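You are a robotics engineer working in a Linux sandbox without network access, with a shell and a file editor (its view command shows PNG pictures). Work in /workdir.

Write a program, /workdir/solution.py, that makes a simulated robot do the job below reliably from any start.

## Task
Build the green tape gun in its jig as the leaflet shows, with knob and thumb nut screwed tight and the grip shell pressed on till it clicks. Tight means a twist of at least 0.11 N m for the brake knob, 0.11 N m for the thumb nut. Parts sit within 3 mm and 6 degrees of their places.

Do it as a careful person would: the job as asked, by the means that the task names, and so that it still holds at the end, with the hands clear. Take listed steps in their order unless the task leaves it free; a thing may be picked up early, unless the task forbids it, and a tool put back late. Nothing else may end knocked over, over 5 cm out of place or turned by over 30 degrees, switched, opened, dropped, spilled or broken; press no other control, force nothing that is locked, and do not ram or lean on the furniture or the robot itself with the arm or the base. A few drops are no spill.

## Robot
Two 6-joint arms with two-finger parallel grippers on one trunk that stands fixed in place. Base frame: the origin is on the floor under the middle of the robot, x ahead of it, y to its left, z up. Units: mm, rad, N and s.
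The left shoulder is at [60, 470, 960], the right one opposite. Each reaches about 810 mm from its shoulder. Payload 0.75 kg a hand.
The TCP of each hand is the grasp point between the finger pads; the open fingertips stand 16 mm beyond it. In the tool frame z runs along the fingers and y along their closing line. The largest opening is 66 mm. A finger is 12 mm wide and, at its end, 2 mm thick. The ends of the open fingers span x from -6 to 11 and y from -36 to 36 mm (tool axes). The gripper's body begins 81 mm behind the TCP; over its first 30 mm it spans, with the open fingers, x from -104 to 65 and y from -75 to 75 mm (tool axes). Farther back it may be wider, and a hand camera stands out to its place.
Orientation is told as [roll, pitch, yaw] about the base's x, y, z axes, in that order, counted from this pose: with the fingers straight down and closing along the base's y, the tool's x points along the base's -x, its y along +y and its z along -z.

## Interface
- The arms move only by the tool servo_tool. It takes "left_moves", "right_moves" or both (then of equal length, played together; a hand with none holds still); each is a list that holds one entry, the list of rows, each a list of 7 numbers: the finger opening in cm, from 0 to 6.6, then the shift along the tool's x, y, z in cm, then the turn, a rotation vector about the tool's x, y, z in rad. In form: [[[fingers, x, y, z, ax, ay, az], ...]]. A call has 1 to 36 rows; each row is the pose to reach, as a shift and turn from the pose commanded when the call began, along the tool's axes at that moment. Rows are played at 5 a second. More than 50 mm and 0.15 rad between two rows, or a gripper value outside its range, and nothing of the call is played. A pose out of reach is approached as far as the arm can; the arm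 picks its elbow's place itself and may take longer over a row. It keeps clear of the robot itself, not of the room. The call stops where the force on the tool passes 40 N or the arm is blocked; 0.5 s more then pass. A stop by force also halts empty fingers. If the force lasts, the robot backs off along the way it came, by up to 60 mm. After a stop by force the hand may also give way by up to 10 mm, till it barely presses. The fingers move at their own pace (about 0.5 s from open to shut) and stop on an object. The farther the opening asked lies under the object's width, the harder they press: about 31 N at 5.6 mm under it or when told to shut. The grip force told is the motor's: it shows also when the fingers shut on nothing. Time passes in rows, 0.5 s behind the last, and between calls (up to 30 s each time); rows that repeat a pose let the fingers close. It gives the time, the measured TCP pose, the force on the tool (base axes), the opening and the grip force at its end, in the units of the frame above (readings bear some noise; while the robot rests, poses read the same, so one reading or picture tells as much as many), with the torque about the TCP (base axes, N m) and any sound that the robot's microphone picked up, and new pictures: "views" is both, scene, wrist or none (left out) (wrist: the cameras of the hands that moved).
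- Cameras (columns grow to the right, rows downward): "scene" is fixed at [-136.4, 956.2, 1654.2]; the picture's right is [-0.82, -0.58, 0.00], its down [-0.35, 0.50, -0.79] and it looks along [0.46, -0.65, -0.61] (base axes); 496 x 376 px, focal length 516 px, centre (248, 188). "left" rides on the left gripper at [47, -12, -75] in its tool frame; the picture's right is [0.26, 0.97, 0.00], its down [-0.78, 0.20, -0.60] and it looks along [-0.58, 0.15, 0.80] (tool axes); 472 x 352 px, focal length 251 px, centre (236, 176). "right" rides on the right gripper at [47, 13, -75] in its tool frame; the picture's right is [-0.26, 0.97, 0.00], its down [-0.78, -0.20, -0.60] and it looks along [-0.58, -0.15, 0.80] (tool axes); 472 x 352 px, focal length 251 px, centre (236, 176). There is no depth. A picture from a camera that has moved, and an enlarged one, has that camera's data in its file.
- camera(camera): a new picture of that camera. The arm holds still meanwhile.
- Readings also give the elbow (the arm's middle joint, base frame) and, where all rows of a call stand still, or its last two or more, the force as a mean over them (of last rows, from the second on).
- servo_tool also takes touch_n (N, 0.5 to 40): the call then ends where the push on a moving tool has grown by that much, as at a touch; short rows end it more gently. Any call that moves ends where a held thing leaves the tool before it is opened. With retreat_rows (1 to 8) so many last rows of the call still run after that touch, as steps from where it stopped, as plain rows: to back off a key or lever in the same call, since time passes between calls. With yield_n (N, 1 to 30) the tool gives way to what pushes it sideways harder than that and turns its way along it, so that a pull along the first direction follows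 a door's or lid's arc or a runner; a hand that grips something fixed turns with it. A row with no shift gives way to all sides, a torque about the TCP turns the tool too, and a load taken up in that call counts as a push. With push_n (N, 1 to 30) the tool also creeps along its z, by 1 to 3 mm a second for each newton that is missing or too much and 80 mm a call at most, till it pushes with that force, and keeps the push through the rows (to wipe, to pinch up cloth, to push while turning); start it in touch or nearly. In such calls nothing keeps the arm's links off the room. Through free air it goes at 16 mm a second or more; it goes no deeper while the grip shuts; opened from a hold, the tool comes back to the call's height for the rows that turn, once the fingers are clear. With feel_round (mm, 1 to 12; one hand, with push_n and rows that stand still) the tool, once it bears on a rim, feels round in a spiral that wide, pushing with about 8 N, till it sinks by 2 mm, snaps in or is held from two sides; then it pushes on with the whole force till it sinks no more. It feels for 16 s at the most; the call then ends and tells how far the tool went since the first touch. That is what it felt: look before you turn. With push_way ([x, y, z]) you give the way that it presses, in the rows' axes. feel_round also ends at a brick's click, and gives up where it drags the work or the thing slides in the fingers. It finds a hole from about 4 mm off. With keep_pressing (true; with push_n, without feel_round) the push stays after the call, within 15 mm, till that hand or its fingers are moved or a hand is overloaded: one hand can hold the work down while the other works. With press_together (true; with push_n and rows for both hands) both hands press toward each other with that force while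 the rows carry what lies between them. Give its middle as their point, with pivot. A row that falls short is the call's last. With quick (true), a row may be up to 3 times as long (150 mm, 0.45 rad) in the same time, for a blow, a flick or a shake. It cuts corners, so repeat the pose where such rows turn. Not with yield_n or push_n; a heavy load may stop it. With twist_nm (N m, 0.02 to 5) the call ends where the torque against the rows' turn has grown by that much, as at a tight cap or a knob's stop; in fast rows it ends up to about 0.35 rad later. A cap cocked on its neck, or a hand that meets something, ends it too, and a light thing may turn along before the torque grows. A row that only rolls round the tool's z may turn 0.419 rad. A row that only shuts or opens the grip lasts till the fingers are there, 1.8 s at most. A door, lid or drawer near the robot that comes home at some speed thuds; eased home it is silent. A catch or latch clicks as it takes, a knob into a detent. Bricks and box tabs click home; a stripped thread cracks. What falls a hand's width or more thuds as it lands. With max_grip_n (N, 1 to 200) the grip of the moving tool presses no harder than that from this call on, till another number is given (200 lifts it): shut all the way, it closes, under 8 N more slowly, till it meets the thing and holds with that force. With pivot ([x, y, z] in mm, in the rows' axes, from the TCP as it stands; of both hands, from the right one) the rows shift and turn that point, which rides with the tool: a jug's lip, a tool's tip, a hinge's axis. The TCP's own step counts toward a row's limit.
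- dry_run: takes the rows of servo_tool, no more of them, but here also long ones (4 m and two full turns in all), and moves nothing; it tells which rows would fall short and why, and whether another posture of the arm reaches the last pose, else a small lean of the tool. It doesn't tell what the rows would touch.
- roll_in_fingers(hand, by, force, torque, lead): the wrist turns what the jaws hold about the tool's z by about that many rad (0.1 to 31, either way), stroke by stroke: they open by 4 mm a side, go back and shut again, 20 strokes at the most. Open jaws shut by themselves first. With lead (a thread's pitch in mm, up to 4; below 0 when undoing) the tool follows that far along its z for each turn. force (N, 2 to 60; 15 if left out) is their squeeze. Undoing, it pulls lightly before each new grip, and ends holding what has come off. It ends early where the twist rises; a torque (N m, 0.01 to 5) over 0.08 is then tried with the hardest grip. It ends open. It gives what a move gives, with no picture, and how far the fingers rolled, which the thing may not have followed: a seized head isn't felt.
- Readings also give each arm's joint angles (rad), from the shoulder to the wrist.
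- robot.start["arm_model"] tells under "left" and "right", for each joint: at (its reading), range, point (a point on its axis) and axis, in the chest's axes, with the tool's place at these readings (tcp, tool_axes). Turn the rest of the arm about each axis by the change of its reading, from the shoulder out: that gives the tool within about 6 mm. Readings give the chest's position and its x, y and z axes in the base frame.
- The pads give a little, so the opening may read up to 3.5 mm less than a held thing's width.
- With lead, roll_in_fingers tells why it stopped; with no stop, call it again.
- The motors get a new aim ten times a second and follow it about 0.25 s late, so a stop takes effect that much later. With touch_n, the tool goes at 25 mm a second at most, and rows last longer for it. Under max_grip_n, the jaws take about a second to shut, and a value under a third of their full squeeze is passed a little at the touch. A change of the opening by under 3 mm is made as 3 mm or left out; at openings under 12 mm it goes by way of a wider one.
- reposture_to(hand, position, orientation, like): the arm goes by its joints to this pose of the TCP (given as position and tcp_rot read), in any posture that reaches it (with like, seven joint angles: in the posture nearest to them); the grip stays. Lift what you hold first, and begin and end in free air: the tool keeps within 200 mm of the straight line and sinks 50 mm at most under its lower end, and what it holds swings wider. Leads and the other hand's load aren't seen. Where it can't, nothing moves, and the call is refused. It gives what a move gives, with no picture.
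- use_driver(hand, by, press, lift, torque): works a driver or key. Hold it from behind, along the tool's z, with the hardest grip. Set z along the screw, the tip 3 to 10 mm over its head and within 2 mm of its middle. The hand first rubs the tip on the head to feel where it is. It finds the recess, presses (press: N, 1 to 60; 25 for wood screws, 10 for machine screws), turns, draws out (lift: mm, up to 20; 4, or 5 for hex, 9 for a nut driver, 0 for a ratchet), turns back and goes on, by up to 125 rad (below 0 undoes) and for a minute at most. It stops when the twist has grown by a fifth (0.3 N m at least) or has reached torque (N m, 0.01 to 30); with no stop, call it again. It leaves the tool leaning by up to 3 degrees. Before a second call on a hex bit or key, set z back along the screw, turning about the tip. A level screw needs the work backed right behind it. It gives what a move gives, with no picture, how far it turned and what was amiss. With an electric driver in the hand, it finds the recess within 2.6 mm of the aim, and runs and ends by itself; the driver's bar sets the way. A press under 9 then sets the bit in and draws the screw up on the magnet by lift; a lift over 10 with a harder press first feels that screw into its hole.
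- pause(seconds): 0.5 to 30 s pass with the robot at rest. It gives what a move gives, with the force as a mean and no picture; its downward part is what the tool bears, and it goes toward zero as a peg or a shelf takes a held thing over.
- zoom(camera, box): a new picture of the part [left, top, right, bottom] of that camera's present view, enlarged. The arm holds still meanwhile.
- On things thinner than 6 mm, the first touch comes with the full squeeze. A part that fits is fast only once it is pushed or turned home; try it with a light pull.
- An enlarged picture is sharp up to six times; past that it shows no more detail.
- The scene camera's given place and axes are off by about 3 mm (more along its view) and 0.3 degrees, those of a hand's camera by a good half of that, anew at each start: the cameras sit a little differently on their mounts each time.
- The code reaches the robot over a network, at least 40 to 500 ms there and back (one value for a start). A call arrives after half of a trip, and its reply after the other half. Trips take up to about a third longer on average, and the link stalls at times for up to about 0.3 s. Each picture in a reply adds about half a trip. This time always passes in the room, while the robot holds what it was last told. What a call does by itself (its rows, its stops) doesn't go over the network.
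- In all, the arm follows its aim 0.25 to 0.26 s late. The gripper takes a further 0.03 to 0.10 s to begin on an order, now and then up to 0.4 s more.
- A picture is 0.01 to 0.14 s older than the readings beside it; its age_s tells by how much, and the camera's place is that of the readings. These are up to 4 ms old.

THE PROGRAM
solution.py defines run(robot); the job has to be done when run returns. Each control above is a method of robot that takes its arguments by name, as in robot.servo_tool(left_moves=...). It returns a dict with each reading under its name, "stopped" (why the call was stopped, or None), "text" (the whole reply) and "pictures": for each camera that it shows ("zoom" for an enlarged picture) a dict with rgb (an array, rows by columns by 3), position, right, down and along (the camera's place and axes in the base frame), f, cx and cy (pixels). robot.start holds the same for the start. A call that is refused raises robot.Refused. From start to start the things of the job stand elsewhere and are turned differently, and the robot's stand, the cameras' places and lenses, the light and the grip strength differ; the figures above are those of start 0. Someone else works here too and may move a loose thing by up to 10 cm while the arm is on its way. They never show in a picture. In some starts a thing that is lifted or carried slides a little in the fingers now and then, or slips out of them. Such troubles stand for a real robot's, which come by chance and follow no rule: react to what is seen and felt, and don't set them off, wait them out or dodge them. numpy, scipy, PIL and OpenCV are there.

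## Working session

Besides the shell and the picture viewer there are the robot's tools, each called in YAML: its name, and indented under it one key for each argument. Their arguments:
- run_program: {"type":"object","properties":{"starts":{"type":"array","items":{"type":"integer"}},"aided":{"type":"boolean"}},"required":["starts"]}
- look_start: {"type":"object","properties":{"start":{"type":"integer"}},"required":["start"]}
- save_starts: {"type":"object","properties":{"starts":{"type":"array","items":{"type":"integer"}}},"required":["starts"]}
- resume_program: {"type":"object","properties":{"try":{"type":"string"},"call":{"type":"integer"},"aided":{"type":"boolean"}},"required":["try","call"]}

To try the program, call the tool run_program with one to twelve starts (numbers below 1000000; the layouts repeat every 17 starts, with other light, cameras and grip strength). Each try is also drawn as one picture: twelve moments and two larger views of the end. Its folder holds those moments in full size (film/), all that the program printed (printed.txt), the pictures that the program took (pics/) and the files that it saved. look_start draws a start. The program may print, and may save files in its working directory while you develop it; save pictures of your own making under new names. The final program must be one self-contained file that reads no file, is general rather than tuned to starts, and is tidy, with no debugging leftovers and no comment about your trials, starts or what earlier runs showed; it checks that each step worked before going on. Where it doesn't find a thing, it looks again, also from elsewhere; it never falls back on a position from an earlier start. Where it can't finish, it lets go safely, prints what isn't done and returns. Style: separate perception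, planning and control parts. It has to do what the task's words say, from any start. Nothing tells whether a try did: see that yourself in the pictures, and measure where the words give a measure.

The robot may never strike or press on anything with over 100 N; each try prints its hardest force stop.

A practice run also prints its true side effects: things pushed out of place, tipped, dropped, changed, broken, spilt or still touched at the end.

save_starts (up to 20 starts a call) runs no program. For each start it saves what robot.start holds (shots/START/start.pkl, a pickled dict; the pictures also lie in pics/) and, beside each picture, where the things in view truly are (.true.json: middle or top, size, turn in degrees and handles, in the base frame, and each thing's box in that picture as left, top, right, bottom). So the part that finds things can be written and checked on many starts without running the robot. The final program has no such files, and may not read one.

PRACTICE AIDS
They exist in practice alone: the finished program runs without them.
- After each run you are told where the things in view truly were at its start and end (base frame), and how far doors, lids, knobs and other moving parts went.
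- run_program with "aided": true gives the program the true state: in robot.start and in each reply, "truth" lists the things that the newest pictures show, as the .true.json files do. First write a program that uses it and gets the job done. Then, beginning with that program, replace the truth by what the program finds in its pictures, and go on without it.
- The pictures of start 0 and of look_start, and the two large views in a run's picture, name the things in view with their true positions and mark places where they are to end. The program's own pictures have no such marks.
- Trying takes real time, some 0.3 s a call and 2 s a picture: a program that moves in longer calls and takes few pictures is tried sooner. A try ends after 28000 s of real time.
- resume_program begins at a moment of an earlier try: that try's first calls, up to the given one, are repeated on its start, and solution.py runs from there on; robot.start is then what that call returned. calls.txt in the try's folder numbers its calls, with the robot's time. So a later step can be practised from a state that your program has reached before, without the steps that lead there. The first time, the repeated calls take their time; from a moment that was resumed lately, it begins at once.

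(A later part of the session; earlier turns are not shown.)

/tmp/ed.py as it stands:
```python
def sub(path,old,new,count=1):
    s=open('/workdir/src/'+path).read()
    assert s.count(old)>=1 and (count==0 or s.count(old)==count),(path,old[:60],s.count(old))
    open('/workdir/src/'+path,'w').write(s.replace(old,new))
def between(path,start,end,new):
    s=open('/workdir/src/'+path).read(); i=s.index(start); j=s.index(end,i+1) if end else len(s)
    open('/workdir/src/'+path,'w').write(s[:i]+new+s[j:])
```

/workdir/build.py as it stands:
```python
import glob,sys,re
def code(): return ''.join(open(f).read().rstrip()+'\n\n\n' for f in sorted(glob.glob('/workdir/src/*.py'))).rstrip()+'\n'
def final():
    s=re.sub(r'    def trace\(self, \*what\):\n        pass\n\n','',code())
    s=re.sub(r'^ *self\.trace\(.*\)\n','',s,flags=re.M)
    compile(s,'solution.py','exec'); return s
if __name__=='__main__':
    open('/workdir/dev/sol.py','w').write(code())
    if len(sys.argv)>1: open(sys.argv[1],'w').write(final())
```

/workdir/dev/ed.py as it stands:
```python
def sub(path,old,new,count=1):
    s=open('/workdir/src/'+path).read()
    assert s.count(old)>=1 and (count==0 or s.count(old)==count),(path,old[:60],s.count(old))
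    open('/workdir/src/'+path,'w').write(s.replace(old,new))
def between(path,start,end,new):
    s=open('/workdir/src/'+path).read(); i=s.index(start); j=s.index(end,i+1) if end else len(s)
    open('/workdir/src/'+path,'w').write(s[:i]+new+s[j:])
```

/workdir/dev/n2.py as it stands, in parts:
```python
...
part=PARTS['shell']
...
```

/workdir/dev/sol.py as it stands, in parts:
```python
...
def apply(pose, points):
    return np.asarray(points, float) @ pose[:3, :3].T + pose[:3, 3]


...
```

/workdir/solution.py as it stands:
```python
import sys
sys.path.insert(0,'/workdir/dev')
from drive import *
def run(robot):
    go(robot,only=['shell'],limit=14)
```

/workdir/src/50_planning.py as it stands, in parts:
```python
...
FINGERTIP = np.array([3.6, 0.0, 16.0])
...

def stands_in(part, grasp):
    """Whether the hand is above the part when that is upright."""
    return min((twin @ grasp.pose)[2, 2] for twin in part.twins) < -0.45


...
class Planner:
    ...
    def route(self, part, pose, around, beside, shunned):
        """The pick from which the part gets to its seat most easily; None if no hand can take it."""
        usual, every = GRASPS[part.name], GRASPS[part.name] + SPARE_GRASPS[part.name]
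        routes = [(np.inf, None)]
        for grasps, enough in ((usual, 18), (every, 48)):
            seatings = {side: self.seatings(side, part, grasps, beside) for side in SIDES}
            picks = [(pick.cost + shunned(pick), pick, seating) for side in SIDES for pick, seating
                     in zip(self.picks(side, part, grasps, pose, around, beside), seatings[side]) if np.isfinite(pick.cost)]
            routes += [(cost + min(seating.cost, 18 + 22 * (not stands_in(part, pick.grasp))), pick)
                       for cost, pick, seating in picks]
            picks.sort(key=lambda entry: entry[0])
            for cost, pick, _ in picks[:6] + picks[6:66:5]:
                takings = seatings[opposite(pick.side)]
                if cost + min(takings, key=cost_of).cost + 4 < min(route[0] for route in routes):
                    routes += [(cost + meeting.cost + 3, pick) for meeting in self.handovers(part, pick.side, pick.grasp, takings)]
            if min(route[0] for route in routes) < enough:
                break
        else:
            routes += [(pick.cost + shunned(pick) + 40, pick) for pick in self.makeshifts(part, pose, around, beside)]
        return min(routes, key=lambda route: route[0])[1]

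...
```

```bash
cd /workdir; sed -n 312,380p src/50_planning.py; for s in 103; do grep -v "found\|checkpoint\|unregistered\|far " runs/037_start$s/trace.txt | cut -c1-170; done
```

```text
    def strain(self, side, poses):
        """The cost of an arm's posture at each pose, infinite where out of reach; the whim varies plans after setbacks."""
        joints = self.calibration.joints(side, poses)
        room = self.calibration.linkages[side].room(joints)
        cost = 0.1 / (np.maximum(room, 0) + 0.06) + 0.15 * joints[..., 3] ** 2 + 0.03 * joints[..., 5] ** 2
        cost += 0.06 / (joints[..., 4] ** 2 + 0.015) + 0.2 / ((joints[..., 2] - Linkage.CRANK) ** 2 + 0.03)
        return np.where(room > 0.02, cost + self.whim * self.dice.random(cost.shape), np.inf)

    def best_options(self, side, grasps, poses, costs, obstacles, spares, beside=None):
        """For each grasp (row of poses), the cheapest pose that is clear along its way out and as the fingers shut."""
        options = []
        for grasp, row, cost, way in zip(grasps, poses, costs, approach(poses)):
            some = np.argsort(cost)[:min(10, np.isfinite(cost).sum())]
            best = Option(np.inf, side, grasp, None, None)
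            shut = beside.clearance(row[some], hand_cloud(int(grasp.width))) if beside and len(some) else 3.0
            for number, spare in enumerate(spares if len(some) else ()):
                opening = int(min(grasp.width + spare, WIDEST))
                shares = np.minimum(obstacles.clearance(row[some], hand_cloud(opening)), shut)
                for i in np.argsort(cost[some] + crowding(shares))[:2]:
                    extra = grasp.cost + cost[some[i]] + 0.8 * number
                    if extra + crowding(shares[i]) < best.cost:
                        out = np.array([shifted(row[some[i]], way[some[i]] * mm) for mm in (8, 18, 32)])
                        total = extra + crowding(min(shares[i], obstacles.clearance(out, hand_cloud(opening)).min()))
                        best = min(best, Option(total, side, grasp, row[some[i]], opening), key=cost_of)
            options.append(best)
        return options

    def effort(self, side, poses, rise):
        """The cost of coming down to each pose from so much higher up."""
        lean = np.degrees(np.arccos(np.clip(-poses[..., 2, 2], -1, 1)))
        costs = self.strain(side, poses) + 0.5 * self.strain(side, shifted(poses, UP * rise)) + (lean / 65) ** 2
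        return np.where((lean > 72) | (np.abs(poses[..., 2, 1]) > 0.62), np.inf, costs)

    def picks(self, side, part, grasps, pose, around, beside):
        """The best way to take the lying part with each of the grasps; the obstacles with the part and without it."""
        poses = self.equivalents(part, pose) @ poses_of(grasps)[:, None]
        return self.best_options(side, grasps, poses, self.effort(side, poses, 40), around, (18, 10, 26), beside)

    def makeshifts(self, part, pose, around, beside):
        """Picks with any pinch that will hold the part."""
        centre, options = apply(pose, part.mesh.centre), []
        for side in SIDES:
            inward = unit((apply(self.calibration.base, self.calibration.linkages[side].shoulder) - centre) * [1, 1, 0])
            turns = self.DOWNWARD[askew(part, self.DOWNWARD[:, :3, 1] @ pose[:3, :3]) < 22]
            turns = turns[np.isfinite(self.effort(side, shifted(turns, centre + inward * part.mesh.radius / 2), 40))]
            if len(turns) < 3:
                continue
            poses, widths, risks = any_pinches(part, pose, turns[thinned(np.arange(len(turns)), 2500), :3, :3])
            corners = FINGERTIP + grid([-5, 5], [0], [0]) + np.multiply.outer(widths / 2 + 5, [[[0, 1, 0]], [[0, -1, 0]]])
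            corners = poses[:, None, :3, 3] + corners.reshape(-1, 4, 3) @ poses[:, :3, :3].transpose(0, 2, 1)
            risks += (askew(part, poses[:, :3, 1] @ pose[:3, :3]) / 8) ** 2
            costs = np.where(headroom(corners).min(1) > 1.2, risks + self.effort(side, poses, 40), np.inf)
            some = np.argsort(costs)[:min(160, np.isfinite(costs).sum())]
            grasps = [Grasp(inverse(pose) @ poses[i], widths[i], 0) for i in some]
            options += self.best_options(side, grasps, poses[some, None], costs[some, None], around, (16, 10), beside)
        return [option for option in options if np.isfinite(option.cost)]

    def promise(self, part, pose, beside):
        """How hard a part would be to take if it lay at the pose: least so when near, and pointing at a shoulder."""
        cloud = apply(pose, part.mesh.cloud)
        around = Obstacles([beside.tree.data, cloud])
        picks = [pick for side in SIDES for pick in self.picks(side, part, GRASPS[part.name], pose, around, beside)]
        cost = min(map(cost_of, picks))
        if cost > 12:
            cost = min([cost, 50] + [10 + pick.cost for pick in self.makeshifts(part, pose, around, beside)])
        shoulders = apply(self.calibration.base, [linkage.shoulder for linkage in self.calibration.linkages.values()])
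        distances = min(np.linalg.norm(cloud - shoulders[:, None], axis=-1), key=np.mean)
        return cost + distances.mean() / 10 - np.ptp(distances) / 10
[31 81s] seen shell v1 sup 0.75 sc 8.8 [ 137.5 -310.9    5.3] tilt 26 ([137, -310, 5], 25, 102) n2
[38 94s] nudged shell [array([-69.3, -40. ,   0. ])] True [  59.4 -307.4    8.4] [ 6.   1.5 -2. ]
[44 100s] seen shell v2 sup 0.73 sc 2.5 [ 125.1 -304.    13.4] tilt 33 ([138, -310, 4], 25, 100) n2
[47 115s] seen shell v3 sup 0.77 sc 8.8 [ 137.6 -310.7    6. ] tilt 26 ([138, -310, 4], 25, 100) n2
[50 148s] seen shell v4 sup 0.79 sc 10.3 [ 137.1 -310.7    6.2] tilt 27 ([138, -310, 4], 25, 100) n2
[57 162s] nudged shell [array([-69.3, -40. ,   0. ])] True [  60.9 -307.4    8.7] [ 5.7  0.1 -2.8]
[63 167s] seen shell v5 sup 0.15 sc -9.3 [ 110.  -323.3    6.9] tilt 180 ([139, -310, 4], 25, 100) n2
[65 167s] seen shell v6 sup 0.16 sc -8.5 [ 114.3 -317.9    8.8] tilt 180 ([139, -310, 4], 25, 100) n2
!! shell: not where it was
[95 261s] seen shell v7 sup 0.74 sc 8.9 [ 138.2 -310.4    5.8] tilt 27 ([139, -310, 4], 25, 100) n2
[98 292s] seen shell v8 sup 0.75 sc 9.4 [ 138.4 -310.5    5.6] tilt 27 ([139, -310, 4], 25, 100) n2
[111 316s] nudged shell [array([-69.3, -40. ,   0. ])] True [  60.5 -305.5    7.2] [ 5.2  0.4 -2.6]
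[117 322s] seen shell v9 sup 0.71 sc 6.4 [ 111.2 -316.3   17.9] tilt 95 ([114, -315, 16], 90, 100) n2
[120 338s] seen shell v10 sup 0.80 sc 4.7 [ 114.3 -317.6   16.5] tilt 90 ([114, -315, 16], 90, 100) n2
[123 347s] seen shell v11 sup 0.82 sc 4.8 [ 114.3 -315.1   17.4] tilt 88 ([114, -315, 16], 90, 100) n2
[127 363s] seen shell v12 sup 0.82 sc 5.1 [ 113.9 -313.7   15.7] tilt 90 ([114, -315, 16], 90, 100) n2
[136 378s] at grasp shell right [-1.8  0.6 -3.5] 5.3 0
[138 380s] shut shell 14.0 14.107197
[140 382s] held shell v13 sup 0.57 sc 0.6 [ 114.5 -306.1   62.2] tilt 80 ([118, -315, 56], 96, 105) n1 in [11.6  5.5 27. ] w 14.0
[141 382s] held shell v14 sup 0.60 sc 0.7 [ 114.3 -302.6   61.2] tilt 80 ([119, -315, 57], 96, 105) n1 in [11.6  5.5 27. ] w 14.0
[141 382s] move shell right hand over
[147 412s] offered shell v15 sup 0.24 sc -4.9 [-83.7  74.4 186.1] tilt 135 ([-72, 74, 191], 135, 159) n2 in [-1.4  1.8 23.6] w 14.0
[147 412s] at grasp shell left [ 38.1 -17.2 -56.5]
[151 421s] held shell v16 sup 0.78 sc 2.5 [-69.5  76.  196. ] tilt 46 ([-71, 74, 191], 135, 159) n1 in [-1.4  1.8 23.6] w 14.0
!! shell: the other hand could not take it over
[151 421s] move shell right hand over
[156 445s] offered shell v17 sup 0.73 sc 6.3 [-55.7 124.  180.7] tilt 107 ([-55, 124, 181], 107, 156) n2 in [16.2  1.4 27.2] w 14.0
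[156 445s] at grasp shell left [ -8.3 -70.8 -35. ]
[160 455s] held shell v18 sup 0.73 sc 2.2 [-52.7 125.3 184.3] tilt 108 ([-55, 124, 182], 108, 156) n1 in [12.7  0.4 26. ] w 14.0
!! shell: the other hand could not take it over
[160 455s] move shell right hand over
[166 484s] offered shell v19 sup 0.70 sc 5.6 [-77.5 147.8 182.6] tilt 6 ([-80, 147, 183], 4, -23) n2 in [14.7  0.1 27. ] w 14.0
[173 497s] at grasp shell left [-0.  -0.8 -0.6]
[175 499s] shut shell 32.2 33
[181 502s] held shell v20 sup 0.61 sc 3.3 [-77.6 148.8 184. ] tilt 5 ([-79, 147, 184], 4, -24) n4 in [-37.3  -0.2  30.8] w 32.2
[182 509s] move shell left hand over
[187 521s] offered shell v21 sup 0.79 sc 8.2 [-69.  -70.6 193.8] tilt 22 ([-71, -70, 195], 23, -79) n2 in [-38.    0.3  30.6] w 32.2
[190 528s] at grasp shell right [0.8 0.1 0.6]
[192 530s] shut shell 32.2 33
[197 533s] held shell v22 sup 0.70 sc 6.3 [-69.5 -71.1 192.6] tilt 22 ([-71, -70, 193], 23, -79) n3 in [ 1.4  1.1 13.7] w 32.2
[198 540s] move shell right seat
[204 549s] held shell v23 sup 0.62 sc 5.5 [ 44.8 -73.4  47. ] tilt 1 ([44, -73, 47], 2, -90) n3 in [ 0.2  0.6 15.4] w 32.2
[204 549s] line up shell [-3.2  0.3 -1.5] 1.0
[211 558s] held shell v24 sup 0.62 sc 5.5 [ 41.3 -73.2  45. ] tilt 0 ([40, -73, 45], 2, -90) n3 in [ 0.7  0.6 14.8] w 32.2
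[211 558s] line up shell [ 0.3 -0.   0.4] 0.3
[215 567s] lower shell 0 [0.5 0.1 2.6] [-6.4 -3.9  4.7]
[218 567s] held shell v25 sup 0.61 sc 5.5 [ 41.8 -73.1  38.5] tilt 0 ([41, -73, 38], 2, -91) n3 in [ 0.7  0.6 14.8] w 32.2
!! LEFT ['shell'] calls 221 cpu 284
```

```bash
cd /workdir; cp -r src dev/src_bak8; cd dev; cat n2.py; cat devsol.py; python3 - <<'E'
from ed import *
sub('50_planning.py','''            routes += [(cost + min(seating.cost, 18 + 22 * (not stands_in(part, pick.grasp))), pick)
                       for cost, pick, seating in picks]
''','''            routes += [(cost + min(seating.cost, detour(part, pick.grasp)), pick) for cost, pick, seating in picks]
''')
sub('50_planning.py','''def stands_in(part, grasp):
    """Whether the hand is above the part when that is upright."""
    return min((twin @ grasp.pose)[2, 2] for twin in part.twins) < -0.45
''','''def detour(part, grasp):
    """The cost of a new grip: less if the hand can stand the part upright, or else leaves room for the other hand."""
    if min((twin @ grasp.pose)[2, 2] for twin in part.twins) < -0.45:
        return 18
    return 40 - np.linalg.norm(apply(grasp.pose, FINGERTIP) - part.mesh.centre) / 10
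''')
E
grep -n stands_in ../src/*.py; cd ..; python3 build.py; for s in 35 48 22 27; do echo == $s; grep -v "found\|checkpoint\|unregistered\|far " runs/037_start$s/trace.txt | cut -c1-150 | grep -v "seen shell" | tail -32 | head -28; done | cut -c1-140 | head -120
```

```text
from n1 import *
import sys
def show(job,part,pose,tag):
    job.scene.put(part,pose); t=time.process_time(); Pl=job.planner
    for _ in range(4):
        pose=right_way_up(part,job.scene.bodies[part.name].pose); sur=pose,job.obstacles(),job.obstacles(part.name)
        Pl.may_flip=pose[2,2]<.7; pick=Pl.route(part,*sur,lambda p:0)
        c=apply(pose,part.mesh.centre); y=np.degrees(np.arctan2(pose[1,0],pose[0,0]))
        if pick: print(tag,c,int(y),'PICK',pick.side,round(pick.cost,1),pick.grasp.cost,f'{time.process_time()-t:.0f}s'); return
        n=Pl.nudge(part,*sur)
        print(tag,c,int(y),'tilt',int(angle_between(pose[:3,2],UP)),n and (n.presses,np.round(n.legs)[:,:2].tolist(),apply(n.start.pose,FINGERTIP),round(n.start.cost,1)),f'{time.process_time()-t:.0f}s',flush=True)
        if not n: return
        job.scene.put(part,n.stops[-1])
part=PARTS['shell']
for r in sys.argv[1:]:
    job=cp(r); show(job,part,job.scene.bodies['shell'].pose,r)
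    if r=='026_start52':
        for x,y,a in ((156,-300,88),(175,-313,93),(165,-260,87)): show(job,part,rigid(rot_z(a),[x,y,-14]),'flat')
import sys
sys.path.insert(0,'/workdir/dev')
from drive import *
def run(robot):
    go(robot,limit=20)
== 35
[73 189s] offered shell v6 sup 0.60 sc 2.7 [-66.4 141.8 178.8] tilt 64 ([-77, 141, 167], 62, 6) n2 in [-0.9 -2.3 29.1] w 13.9
[75 194s] at grasp shell left [0.3 1.2 0.1]
[77 195s] shut shell 32.4 33
[82 199s] held shell v7 sup 0.58 sc 2.9 [-76.  142.8 166.5] tilt 61 ([-77, 141, 167], 62, 7) n3 in [15.5  1.1 22.8] w 32.4
[84 210s] move shell left hand over
[89 225s] offered shell v8 sup 0.62 sc 3.7 [-82.2  79.8 180.3] tilt 22 ([-83, 77, 182], 23, 85) n2 in [31.8  1.1 27.6] w 32.4
[92 231s] at grasp shell right [ 0.  -0.5  0.2]
[94 233s] shut shell 32.4 33
[99 236s] held shell v9 sup 0.62 sc 5.4 [-82.8  76.8 181.1] tilt 27 ([-83, 77, 182], 23, 85) n3 in [-7.3 -0.7 24.4] w 32.4
[100 243s] move shell right set down
[104 265s] held shell v10 sup 0.70 sc 4.7 [-78.1 -78.5  41.8] tilt 5 ([-80, -77, 41], 5, -60) n1 in [-6.2 -0.1 21.7] w 32.2
[122 302s] at grasp shell right [0.2 0.9 0.4] 1.5 0.0
[124 304s] shut shell 32.2 33
[126 306s] held shell v13 sup 0.76 sc 7.0 [-81.1 -75.1  46.3] tilt 8 ([-81, -76, 48], 0, -60) n1 in [ 3.  -0.1 15.3] w 32.2
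[126 306s] move shell right seat
[132 318s] held shell v14 sup 0.63 sc 5.0 [ 42.7 -72.7  49.3] tilt 10 ([42, -73, 49], 8, -89) n3 in [ 3.1 -0.1 15.4] w 32.2
[132 318s] line up shell [-2.9 -0.  -3.9] 9.8
[139 328s] held shell v15 sup 0.60 sc 4.7 [ 40.2 -73.   47. ] tilt 3 ([39, -74, 47], 2, -90) n3 in [ 3.3  0.9 14.7] w 32.2
[139 328s] line up shell [ 1.3  0.1 -1.6] 2.9
[143 331s] held shell v16 sup 0.63 sc 5.1 [ 41.6 -73.1  44.3] tilt 1 ([40, -74, 44], 1, -90) n3 in [ 3.4  0.9 14.2] w 32.2
[143 331s] line up shell [-0.5  0.3  1.2] 0.6
[148 342s] lower shell 0 [ 1.  -0.2  3.7] [ 1.3 -0.4  0.3]
[149 343s] lower shell 3 [-0.3 -1.1  1.1] [-1.2  0.   2.6]
[153 344s] held shell v17 sup 0.66 sc 5.3 [ 41.4 -73.6  39.5] tilt 1 ([40, -74, 40], 0, -90) n3 in [ 3.4  0.8 14.6] w 32.2
[157 347s] held shell v18 sup 0.64 sc 5.6 [ 40.9 -73.8  36.3] tilt 1 ([40, -74, 37], 0, -90) n3 in [ 3.4  0.9 14.6] w 37.2
[173 383s] touch shell [1.5 2.7 6.2] [1.5 1.7 0.6]
[174 385s] pushed shell 6 [1.2 2.9 5.4] [-0.6  1.1 13.1]
[175 386s] pushed shell 10 [1.3 2.7 5.3] [ 2.   2.1 13.9]
== 48
[59 195s] at grasp shell left [ 0.   0.8 -1.8] 6.4 0
[61 198s] shut shell 31.9 32.413326
[63 200s] held shell v7 sup 0.70 sc 4.3 [  -7.2 -128.2   49.2] tilt 141 ([-7, -129, 49], 140, -94) n1 in [-5.3  0.3 29.5] w 31.9
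[63 200s] move shell left hand over
[69 217s] offered shell v8 sup 0.79 sc 7.4 [-83.5 -10.2 190.5] tilt 105 ([-82, -11, 190], 102, -129) n2 in [-9.1  0.1 29. ] w 31.9
[73 227s] at grasp shell right [-1.1 -0.1 -0.7]
[75 230s] shut shell 32.5 33
[80 234s] held shell v9 sup 0.76 sc 6.8 [-81.  -10.9 191.7] tilt 102 ([-81, -10, 192], 102, -129) n3 in [28.2  1.1 47.6] w 32.5
[81 243s] move shell right seat
[89 267s] held shell v10 sup 0.66 sc 7.1 [ 45.7 -75.4  44.9] tilt 4 ([44, -76, 45], 2, -90) n3 in [28.4  0.6 47.8] w 32.2
[89 267s] line up shell [-4.8  2.6  0.5] 4.1
[95 276s] held shell v11 sup 0.69 sc 7.2 [ 42.3 -73.6  46.7] tilt 2 ([40, -74, 47], 3, -90) n3 in [27.9  0.7 48.2] w 32.2
[95 276s] line up shell [-0.9  0.4 -1.2] 2.0
!! shell: the arm was stopped (it could not keep to its way)
[99 287s] move shell right seat
[107 301s] held shell v12 sup 0.66 sc 6.3 [ 42.  -73.4  46.5] tilt 2 ([41, -74, 46], 2, -90) n3 in [28.2  1.2 48. ] w 32.2
[107 301s] line up shell [-0.6  0.2 -1. ] 5.6
[114 313s] held shell v13 sup 0.65 sc 6.4 [ 41.1 -73.2  46.5] tilt 6 ([40, -73, 46], 8, -90) n3 in [27.9  0.5 48.2] w 32.2
[114 313s] line up shell [-0.1 -0.  -1. ] 0.8
[119 326s] lower shell 0 [0.1 1.4 4.2] [-1.8 -1.   1.7]
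[121 332s] lower shell 3 [-2.1 -1.9  3. ] [-3.4 -1.8  4.7]
[123 337s] lower shell 3 [0.8 0.3 2.7] [-8.1 -5.3  6.2]
[124 339s] lower shell 5 [ 1.3 -0.1  2.4] [-3.3 -1.   8. ]
[128 340s] held shell v14 sup 0.57 sc 6.0 [ 42.7 -73.4  41.1] tilt 6 ([41, -73, 41], 6, -91) n3 in [28.1  0.5 48.1] w 32.2
[132 344s] held shell v15 sup 0.56 sc 5.9 [ 42.8 -72.8  36.2] tilt 1 ([41, -73, 37], 0, -90) n3 in [30.3  0.9 46.2] w 37.2
[146 376s] touch shell [2.1 0.6 5.5] [ 4.2  5.4 -0.1]
[147 378s] pushed shell 6 [1.7 0.  5. ] [4.6 5.2 9.3]
[148 379s] pushed shell 10 [ 1.4 -0.1  5. ] [ 6.7  6.3 11.3]
== 22
[41 127s] nudged shell [array([-69.3, -40. ,   0. ])] True [  71.5 -290.     4.9] [ 5.5  1.9 -2.4]
[56 170s] at grasp shell right [-0.7  1.1 -0.1] 2.8 1.0
[58 172s] shut shell 14.0 14.2
[60 174s] held shell v6 sup 0.83 sc 3.6 [ 115.4 -294.3   53.1] tilt 90 ([115, -294, 55], 90, -92) n1 in [ 5.  -1.7 17. ] w 14.0
[60 174s] move shell right hand over
[66 194s] offered shell v7 sup 0.77 sc 4.9 [ -44.  -110.4  175.8] tilt 116 ([-44, -111, 174], 122, -22) n2 in [ 5.3 -0.1 17.3] w 14.0
[66 194s] at grasp shell left [ 15.5 -56.4 -10.6]
[71 206s] held shell v8 sup 0.69 sc 2.5 [ -47.9 -108.5  179.7] tilt 133 ([-44, -111, 174], 122, -22) n1 in [ 5.3  2.4 15.4] w 14.0
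!! shell: the other hand could not take it over
[71 206s] move shell right hand over
[77 229s] offered shell v9 sup 0.76 sc 5.6 [-34.8  35.2 192.2] tilt 69 ([-34, 35, 189], 68, -129) n2 in [10.7  4.2 13.8] w 14.0
[79 234s] at grasp shell left [-0.3 -0.1  0. ]
[81 236s] shut shell 32.5 33
[86 239s] held shell v10 sup 0.81 sc 4.4 [-33.4  35.1 191.4] tilt 67 ([-34, 35, 190], 68, -129) n3 in [36.  -0.7 42.2] w 32.5
[88 251s] move shell left seat
[94 263s] held shell v11 sup 0.63 sc 5.7 [ 43.6 -73.5  46.9] tilt 2 ([42, -74, 47], 3, -90) n3 in [33.5 -0.9 42.9] w 32.5
[94 263s] line up shell [-2.1  0.7 -1.4] 2.0
[101 273s] held shell v12 sup 0.63 sc 6.1 [ 41.6 -73.4  45.3] tilt 2 ([41, -73, 45], 5, -90) n3 in [33.4 -0.7 43.4] w 32.5
[101 273s] line up shell [-0.6  0.6  0.2] 2.4
[108 282s] held shell v13 sup 0.63 sc 6.0 [ 41.1 -73.8  44.1] tilt 1 ([40, -73, 44], 2, -90) n3 in [33.5 -0.8 43.4] w 32.5
[108 282s] line up shell [0.2 0.9 1.3] 0.6
[113 294s] lower shell 0 [0.4 0.3 2.1] [-4.7  2.8  2.8]
[116 294s] held shell v14 sup 0.65 sc 6.5 [ 41.7 -72.9  37.8] tilt 3 ([41, -73, 38], 1, -90) n3 in [33.5 -0.9 43.1] w 32.5
[130 317s] touch shell [ 1.3 -0.6  4.7] [1.3 0.5 0. ]
[131 318s] pushed shell 6 [ 1.3 -1.2  4.3] [-0.5  1.  11.8]
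[132 320s] pushed shell 10 [ 1.1 -1.4  4.2] [ 3.7  3.4 14.1]
[133 322s] pushed shell 14 [ 1.1 -1.5  4.2] [ 4.2  3.7 16.2]
[134 323s] pushed shell 18 [ 1.  -1.7  3.9] [ 5.8  4.3 19.8]
== 27
[92 217s] held shell v8 sup 0.63 sc 4.6 [ 44.7 -73.4  41.8] tilt 6 ([43, -73, 42], 6, -92) n3 in [-20.3  -0.2  31.7] w 32.3
[96 221s] held shell v9 sup 0.65 sc 4.9 [ 44.6 -73.5  39.6] tilt 5 ([43, -74, 39], 4, -93) n3 in [-20.6  -0.5  27.7] w 37.2
[100 225s] held shell v10 sup 0.65 sc 5.0 [ 45.6 -73.1  39.6] tilt 4 ([44, -73, 39], 4, -93) n3 in [-18.9  -0.1  32.8] w 33.1
!! shell: it did not go onto its post
[101 229s] move shell right seat
[108 242s] held shell v11 sup 0.64 sc 5.7 [ 39.3 -74.9  41.8] tilt 3 ([38, -75, 42], 0, -89) n3 in [-19.2  -0.8  33.4] w 33.1
[108 242s] line up shell [3.5 1.8 3.7] 3.0
[115 252s] held shell v12 sup 0.62 sc 5.6 [ 40.6 -74.3  42.7] tilt 0 ([40, -74, 43], 3, -90) n3 in [-19.6  -0.4  33.9] w 33.1
[115 252s] line up shell [2.  1.2 2.8] 0.3
[120 264s] lower shell 0 [0.7 1.2 3.1] [-9.5 -7.1  5.3]
[122 269s] lower shell 3 [-1.5 -0.2  2.3] [-7.4 -4.5  3.8]
[126 270s] held shell v13 sup 0.60 sc 5.4 [ 41.7 -72.4  44.6] tilt 4 ([41, -73, 44], 5, -90) n3 in [-19.6  -0.4  33.3] w 32.7
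!! shell: it did not go onto its post
[127 275s] move shell right seat
[134 286s] held shell v14 sup 0.65 sc 6.3 [ 40.6 -72.8  40.1] tilt 0 ([40, -73, 40], 4, -90) n3 in [-20.7  -0.3  31.8] w 32.7
[134 286s] line up shell [ 0.9 -1.1  5.4] 0.5
[139 298s] lower shell 0 [-0.1  1.6  3.5] [1.4 1.1 2.5]
[141 303s] lower shell 3 [-4.2  0.1  4.5] [-8.9 -4.9  3.3]
[143 308s] lower shell 3 [-0.1  6.3  5.2] [-8.9 -4.6  3.6]
[145 313s] lower shell 5 [-6.7  1.1  4.6] [-8.4 -4.4  5.9]
[147 318s] lower shell 7 [0.1 3.2 3.1] [-11.1  -7.2   9.9]
[148 320s] lower shell 9 [0.2 0.5 0.4] [ 4.5  2.5 10.4]
[152 321s] held shell v15 sup 0.62 sc 5.8 [ 42.  -73.2  40.7] tilt 3 ([41, -73, 40], 5, -92) n3 in [-20.7  -0.3  31.8] w 32.7
[156 324s] held shell v16 sup 0.62 sc 5.7 [ 41.6 -72.8  37. ] tilt 3 ([40, -73, 37], 0, -91) n3 in [-21.6  -0.3  29.9] w 37.6
[169 346s] touch shell [0.7 1.1 4.5] [0.4 0.2 1.2]
[170 348s] pushed shell 6 [0.7 0.9 4. ] [-0.1  0.4  9.5]
[171 349s] pushed shell 10 [0.5 0.7 3.7] [ 1.2  1.1 14.5]
[172 351s] pushed shell 14 [0.5 0.6 3.6] [ 6.2  5.7 16.7]
```

```bash
cd /workdir; sed -i 's/limit=20/limit=30/' dev/devsol.py; cp dev/devsol.py solution.py
```

```text
(no output)
```

run_program:
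  starts: [104,105,106,107,108,109]

```text
start 104: the program ran to its end; ended at 1445 s after 641 calls; force stops 0; side effects: none; picture: runs/038_start104/film.png
truly, at the start (base frame, mm): felt washer middle [430.0, 175.0, 765.0], turned -90.0 degrees; tape hub middle [337.0, 214.0, 778.0], turned 95.0 degrees; red tape roll middle [587.0, 321.0, 778.0], turned 81.0 degrees; rubber roller middle [487.0, -164.0, 780.0], turned -117.0 degrees; guide roller middle [442.0, -192.0, 780.0], turned -17.0 degrees; tape wiper middle [533.0, -386.0, 745.0], turned -5.0 degrees; cheek plate middle [530.0, -255.0, 765.0], turned -90.0 degrees; brake knob middle [590.0, 225.0, 762.0], turned -121.0 degrees; thumb nut middle [399.0, 14.0, 760.0], turned 11.0 degrees; grip shell middle [600.0, -255.0, 761.0], turned -90.0 degrees; tape gun board middle [505.0, 0.0, 757.0], turned -90.0 degrees; tape gun frame middle [514.0, -11.0, 793.0], turned -90.0 degrees
truly, at the end (base frame, mm): tape hub middle [550.0, 74.0, 791.0], turned -157.0 degrees; red tape roll middle [550.0, 74.0, 788.0], turned 167.0 degrees; rubber roller middle [472.0, 25.0, 783.0], turned -14.0 degrees; guide roller middle [488.0, -6.0, 783.0], turned 51.0 degrees; tape wiper middle [447.0, 72.0, 783.0], turned -62.0 degrees; cheek plate middle [472.0, 25.0, 812.0], turned -63.0 degrees; brake knob middle [551.0, 74.0, 830.0], turned -160.0 degrees; thumb nut middle [472.0, 25.0, 822.0], turned -7.0 degrees; grip shell middle [545.0, -74.0, 790.0], turned -91.0 degrees; orange gun brake knob middle [721.0, -464.0, 823.0], turned to 0.0 degrees (shut 0.0, open 180.0)
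truly, parts that move: orange gun brake knob turns from 0 (shut) to 180 (open) degrees: 0 at the start, 0 to 0 on the way, 0 at the end; orange gun hub turns from 0 (shut) to 360 (open) degrees: -0 at the start, -0 to -0 on the way, -0 at the end; orange gun tape guide turns from 0 (shut) to 38 (open) degrees: -0.2 at the start, -0.2 to -0.2 on the way, -0.2 at the end; orange gun roller turns from 0 (shut) to 360 (open) degrees: -0 at the start, -0 to -0 on the way, -0 at the end; first clear tape length turns from 0 (shut) to 140 (open) degrees: -0 at the start, -0 to -0 on the way, -0 at the end; orange gun wiper turns from -20 (shut) to 50 (open) degrees: 0 at the start, 0 to 0 on the way, 0 at the end; second clear tape length turns from 0 (shut) to 140 (open) degrees: 0 at the start, 0 to 0 on the way, 0 at the end
roll: not where it was
LEFT [] calls 641 cpu 184

start 105: the program ran to its end; ended at 3013 s after 1179 calls; force stops 1, the hardest at 50 N; side effects: none; picture: runs/038_start105/film.png
truly, at the start (base frame, mm): felt washer middle [430.0, 175.0, 765.0], turned -90.0 degrees; tape hub middle [413.0, 371.0, 780.0], turned 37.0 degrees; red tape roll middle [582.0, 359.0, 776.0], turned 92.0 degrees; rubber roller middle [547.0, -170.0, 780.0], turned 154.0 degrees; guide roller middle [445.0, -225.0, 780.0], turned -90.0 degrees; tape wiper middle [479.0, -355.0, 757.0], turned -37.0 degrees; cheek plate middle [530.0, -255.0, 765.0], turned -90.0 degrees; brake knob middle [578.0, 163.0, 762.0], turned 23.0 degrees; thumb nut middle [388.0, 37.0, 760.0], turned 159.0 degrees; grip shell middle [614.0, -294.0, 761.0], turned -61.0 degrees; tape gun board middle [505.0, 0.0, 757.0], turned -90.0 degrees; tape gun frame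 middle [514.0, -11.0, 793.0], turned -90.0 degrees
truly, at the end (base frame, mm): tape hub middle [550.0, 74.0, 791.0], turned -79.0 degrees; red tape roll middle [551.0, 74.0, 788.0], turned 35.0 degrees; rubber roller middle [472.0, 25.0, 783.0], turned 176.0 degrees; guide roller middle [488.0, -6.0, 783.0], turned -167.0 degrees; tape wiper middle [447.0, 73.0, 783.0], turned -63.0 degrees; cheek plate middle [472.0, 25.0, 812.0], turned -63.0 degrees; brake knob middle [550.0, 74.0, 830.0], turned 40.0 degrees; thumb nut middle [472.0, 25.0, 822.0], turned 81.0 degrees; grip shell middle [545.0, -74.0, 790.0], turned -91.0 degrees
truly, parts that move: orange gun brake knob turns from 0 (shut) to 180 (open) degrees: 0 at the start, 0 to 0 on the way, 0 at the end; orange gun hub turns from 0 (shut) to 360 (open) degrees: -0 at the start, -0 to -0 on the way, -0 at the end; orange gun tape guide turns from 0 (shut) to 38 (open) degrees: -0.2 at the start, -0.2 to -0.2 on the way, -0.2 at the end; orange gun roller turns from 0 (shut) to 360 (open) degrees: -0 at the start, -0 to -0 on the way, -0 at the end
guide: not where it was
guide: not where it was
guide: not where it was
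guide: not where it was
guide: not where it was
guide: not where it was
guide: not where it was
guide: not where it was
wiper: not found
wiper: the other hand could not take it over
wiper: not where it was
shell: slipped out of the fingers
LEFT [] calls 1179 cpu 625

start 106: the program ran to its end; ended at 1577 s after 695 calls; force stops 0; side effects: none; picture: runs/038_start106/film.png
truly, at the start (base frame, mm): felt washer middle [480.0, 125.0, 765.0], turned -90.0 degrees; tape hub middle [480.0, 227.0, 784.0], turned 44.0 degrees; red tape roll middle [648.0, 323.0, 774.0], turned 70.0 degrees; rubber roller middle [526.0, -216.0, 780.0], turned 28.0 degrees; guide roller middle [495.0, -275.0, 780.0], turned -90.0 degrees; tape wiper middle [581.0, -407.0, 756.0], turned 176.0 degrees; cheek plate middle [580.0, -305.0, 765.0], turned -90.0 degrees; brake knob middle [675.0, -151.0, 762.0], turned -77.0 degrees; thumb nut middle [440.0, -15.0, 760.0], turned 50.0 degrees; grip shell middle [670.0, -336.0, 761.0], turned -34.0 degrees; tape gun board middle [555.0, -50.0, 757.0], turned -90.0 degrees; tape gun frame middle [564.0, -61.0, 793.0], turned -90.0 degrees
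truly, at the end (base frame, mm): tape hub middle [600.0, 26.0, 791.0], turned 110.0 degrees; red tape roll middle [599.0, 26.0, 788.0], turned -15.0 degrees; rubber roller middle [522.0, -24.0, 783.0], turned 28.0 degrees; guide roller middle [538.0, -55.0, 783.0], turned -120.0 degrees; tape wiper middle [496.0, 23.0, 783.0], turned -62.0 degrees; cheek plate middle [522.0, -24.0, 812.0], turned -62.0 degrees; brake knob middle [600.0, 25.0, 830.0], turned -100.0 degrees; thumb nut middle [522.0, -24.0, 822.0], turned 8.0 degrees; grip shell middle [595.0, -122.0, 790.0], turned -90.0 degrees
truly, parts that move: orange gun brake knob turns from 0 (shut) to 180 (open) degrees: 0 at the start, 0 to 0 on the way, 0 at the end; orange gun hub turns from 0 (shut) to 360 (open) degrees: -0 at the start, -0 to -0 on the way, -0 at the end; orange gun tape guide turns from 0 (shut) to 38 (open) degrees: -0.2 at the start, -0.2 to -0.2 on the way, -0.2 at the end; first clear tape length turns from 0 (shut) to 140 (open) degrees: -0 at the start, -0 to -0 on the way, -0 at the end; second clear tape length turns from 0 (shut) to 140 (open) degrees: 0 at the start, 0 to 0 on the way, 0 at the end; orange gun roller turns from 0 (shut) to 360 (open) degrees: -0 at the start, -0 to -0 on the way, -0 at the end
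LEFT [] calls 695 cpu 173

start 107: the program ran to its end; ended at 1985 s after 794 calls; force stops 1, the hardest at 40 N; side effects: none; picture: runs/038_start107/film.png
truly, at the start (base frame, mm): felt washer middle [430.0, 225.0, 765.0], turned -90.0 degrees; tape hub middle [362.0, 389.0, 782.0], turned -152.0 degrees; red tape roll middle [622.0, 387.0, 775.0], turned 175.0 degrees; rubber roller middle [631.0, -113.0, 780.0], turned 163.0 degrees; guide roller middle [519.0, -111.0, 780.0], turned -34.0 degrees; tape wiper middle [563.0, -313.0, 765.0], turned -24.0 degrees; cheek plate middle [530.0, -205.0, 765.0], turned -90.0 degrees; brake knob middle [619.0, 234.0, 762.0], turned 17.0 degrees; thumb nut middle [340.0, 189.0, 746.0], turned -112.0 degrees; grip shell middle [646.0, -242.0, 757.0], turned -84.0 degrees; tape gun frame middle [514.0, 39.0, 793.0], turned -90.0 degrees; tape gun board middle [505.0, 50.0, 757.0], turned -90.0 degrees
truly, at the end (base frame, mm): tape hub middle [550.0, 124.0, 791.0], turned 25.0 degrees; red tape roll middle [550.0, 124.0, 788.0], turned 141.0 degrees; rubber roller middle [472.0, 75.0, 783.0], turned 128.0 degrees; guide roller middle [488.0, 44.0, 783.0], turned 38.0 degrees; tape wiper middle [447.0, 123.0, 783.0], turned -63.0 degrees; cheek plate middle [472.0, 75.0, 812.0], turned -63.0 degrees; brake knob middle [550.0, 124.0, 830.0], turned 10.0 degrees; thumb nut middle [472.0, 75.0, 822.0], turned 174.0 degrees; grip shell middle [545.0, -24.0, 790.0], turned -91.0 degrees
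truly, parts that move: orange gun brake knob turns from 0 (shut) to 180 (open) degrees: 0 at the start, 0 to 0 on the way, 0 at the end; orange gun hub turns from 0 (shut) to 360 (open) degrees: -0 at the start, -0 to -0 on the way, -0 at the end; orange gun tape guide turns from 0 (shut) to 38 (open) degrees: -0.2 at the start, -0.2 to -0.2 on the way, -0.2 at the end; orange gun roller turns from 0 (shut) to 360 (open) degrees: -0 at the start, -0 to -0 on the way, -0 at the end; first clear tape length turns from 0 (shut) to 140 (open) degrees: 0 at the start, 0 to 0 on the way, 0 at the end; second clear tape length turns from 0 (shut) to 140 (open) degrees: 0 at the start, 0 to 0 on the way, 0 at the end
hub: the arm was stopped (the other arm is in its way)
guide: not where it was
LEFT [] calls 794 cpu 306

start 108: the program ran to its end; ended at 1804 s after 675 calls; force stops 0; side effects: none; picture: runs/038_start108/film.png
truly, at the start (base frame, mm): felt washer middle [480.0, 125.0, 765.0], turned -90.0 degrees; tape hub middle [426.0, -38.0, 784.0], turned -90.0 degrees; red tape roll middle [602.0, 311.0, 776.0], turned -77.0 degrees; rubber roller middle [600.0, -213.0, 780.0], turned 35.0 degrees; guide roller middle [516.0, -240.0, 780.0], turned 79.0 degrees; tape wiper middle [547.0, -387.0, 759.0], turned 180.0 degrees; cheek plate middle [580.0, -305.0, 765.0], turned -90.0 degrees; brake knob middle [638.0, 133.0, 762.0], turned 88.0 degrees; thumb nut middle [460.0, -336.0, 760.0], turned 136.0 degrees; grip shell middle [650.0, -305.0, 761.0], turned -90.0 degrees; tape gun board middle [555.0, -50.0, 757.0], turned -90.0 degrees; tape gun frame middle [564.0, -61.0, 793.0], turned -90.0 degrees
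truly, at the end (base frame, mm): tape hub middle [600.0, 25.0, 791.0], turned -101.0 degrees; red tape roll middle [600.0, 25.0, 788.0], turned -163.0 degrees; rubber roller middle [522.0, -26.0, 783.0], turned 125.0 degrees; guide roller middle [538.0, -56.0, 783.0], turned 164.0 degrees; tape wiper middle [497.0, 22.0, 783.0], turned -63.0 degrees; cheek plate middle [522.0, -26.0, 812.0], turned -62.0 degrees; brake knob middle [600.0, 24.0, 830.0], turned 96.0 degrees; thumb nut middle [522.0, -26.0, 822.0], turned 80.0 degrees; grip shell middle [596.0, -124.0, 790.0], turned -90.0 degrees
truly, parts that move: first clear tape length turns from 0 (shut) to 140 (open) degrees: -0 at the start, -0 to -0 on the way, -0 at the end; orange gun brake knob turns from 0 (shut) to 180 (open) degrees: 0 at the start, 0 to 0 on the way, 0 at the end; orange gun hub turns from 0 (shut) to 360 (open) degrees: -0 at the start, -0 to -0 on the way, -0 at the end; orange gun tape guide turns from 0 (shut) to 38 (open) degrees: -0.2 at the start, -0.2 to -0.2 on the way, -0.2 at the end; orange gun roller turns from 0 (shut) to 360 (open) degrees: -0 at the start, -0 to -0 on the way, -0 at the end; second clear tape length turns from 0 (shut) to 140 (open) degrees: 0 at the start, 0 to 0 on the way, 0 at the end; third clear tape length turns from 0 (shut) to 140 (open) degrees: 0 at the start, 0 to 0 on the way, 0 at the end
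LEFT [] calls 675 cpu 174

start 109: the program ran to its end; ended at 1779 s after 727 calls; force stops 0; side effects: none; picture: runs/038_start109/film.png
truly, at the start (base frame, mm): felt washer middle [480.0, 125.0, 765.0], turned -90.0 degrees; tape hub middle [377.0, 90.0, 777.0], turned 84.0 degrees; red tape roll middle [608.0, 283.0, 778.0], turned -109.0 degrees; rubber roller middle [495.0, -210.0, 780.0], turned -90.0 degrees; guide roller middle [501.0, -260.0, 780.0], turned 93.0 degrees; tape wiper middle [533.0, -401.0, 757.0], turned 77.0 degrees; cheek plate middle [580.0, -305.0, 765.0], turned -90.0 degrees; brake knob middle [662.0, 102.0, 762.0], turned 157.0 degrees; thumb nut middle [380.0, -163.0, 746.0], turned -114.0 degrees; grip shell middle [635.0, -419.0, 757.0], turned -1.0 degrees; tape gun frame middle [564.0, -61.0, 793.0], turned -90.0 degrees; tape gun board middle [555.0, -50.0, 757.0], turned -90.0 degrees
truly, at the end (base frame, mm): tape hub middle [601.0, 23.0, 791.0], turned -165.0 degrees; red tape roll middle [601.0, 24.0, 788.0], turned -144.0 degrees; cheek plate middle [523.0, -27.0, 812.0], turned -62.0 degrees; brake knob middle [600.0, 23.0, 830.0], turned -168.0 degrees; grip shell middle [596.0, -125.0, 790.0], turned -90.0 degrees
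truly, parts that move: orange gun brake knob turns from 0 (shut) to 180 (open) degrees: 0 at the start, 0 to 0 on the way, 0 at the end; orange gun hub turns from 0 (shut) to 360 (open) degrees: -0 at the start, -0 to -0 on the way, -0 at the end; orange gun tape guide turns from 0 (shut) to 38 (open) degrees: -0.2 at the start, -0.2 to -0.2 on the way, -0.2 at the end; orange gun roller turns from 0 (shut) to 360 (open) degrees: -0 at the start, -0 to -0 on the way, -0 at the end
shell: the other hand could not take it over
LEFT [] calls 727 cpu 195
```

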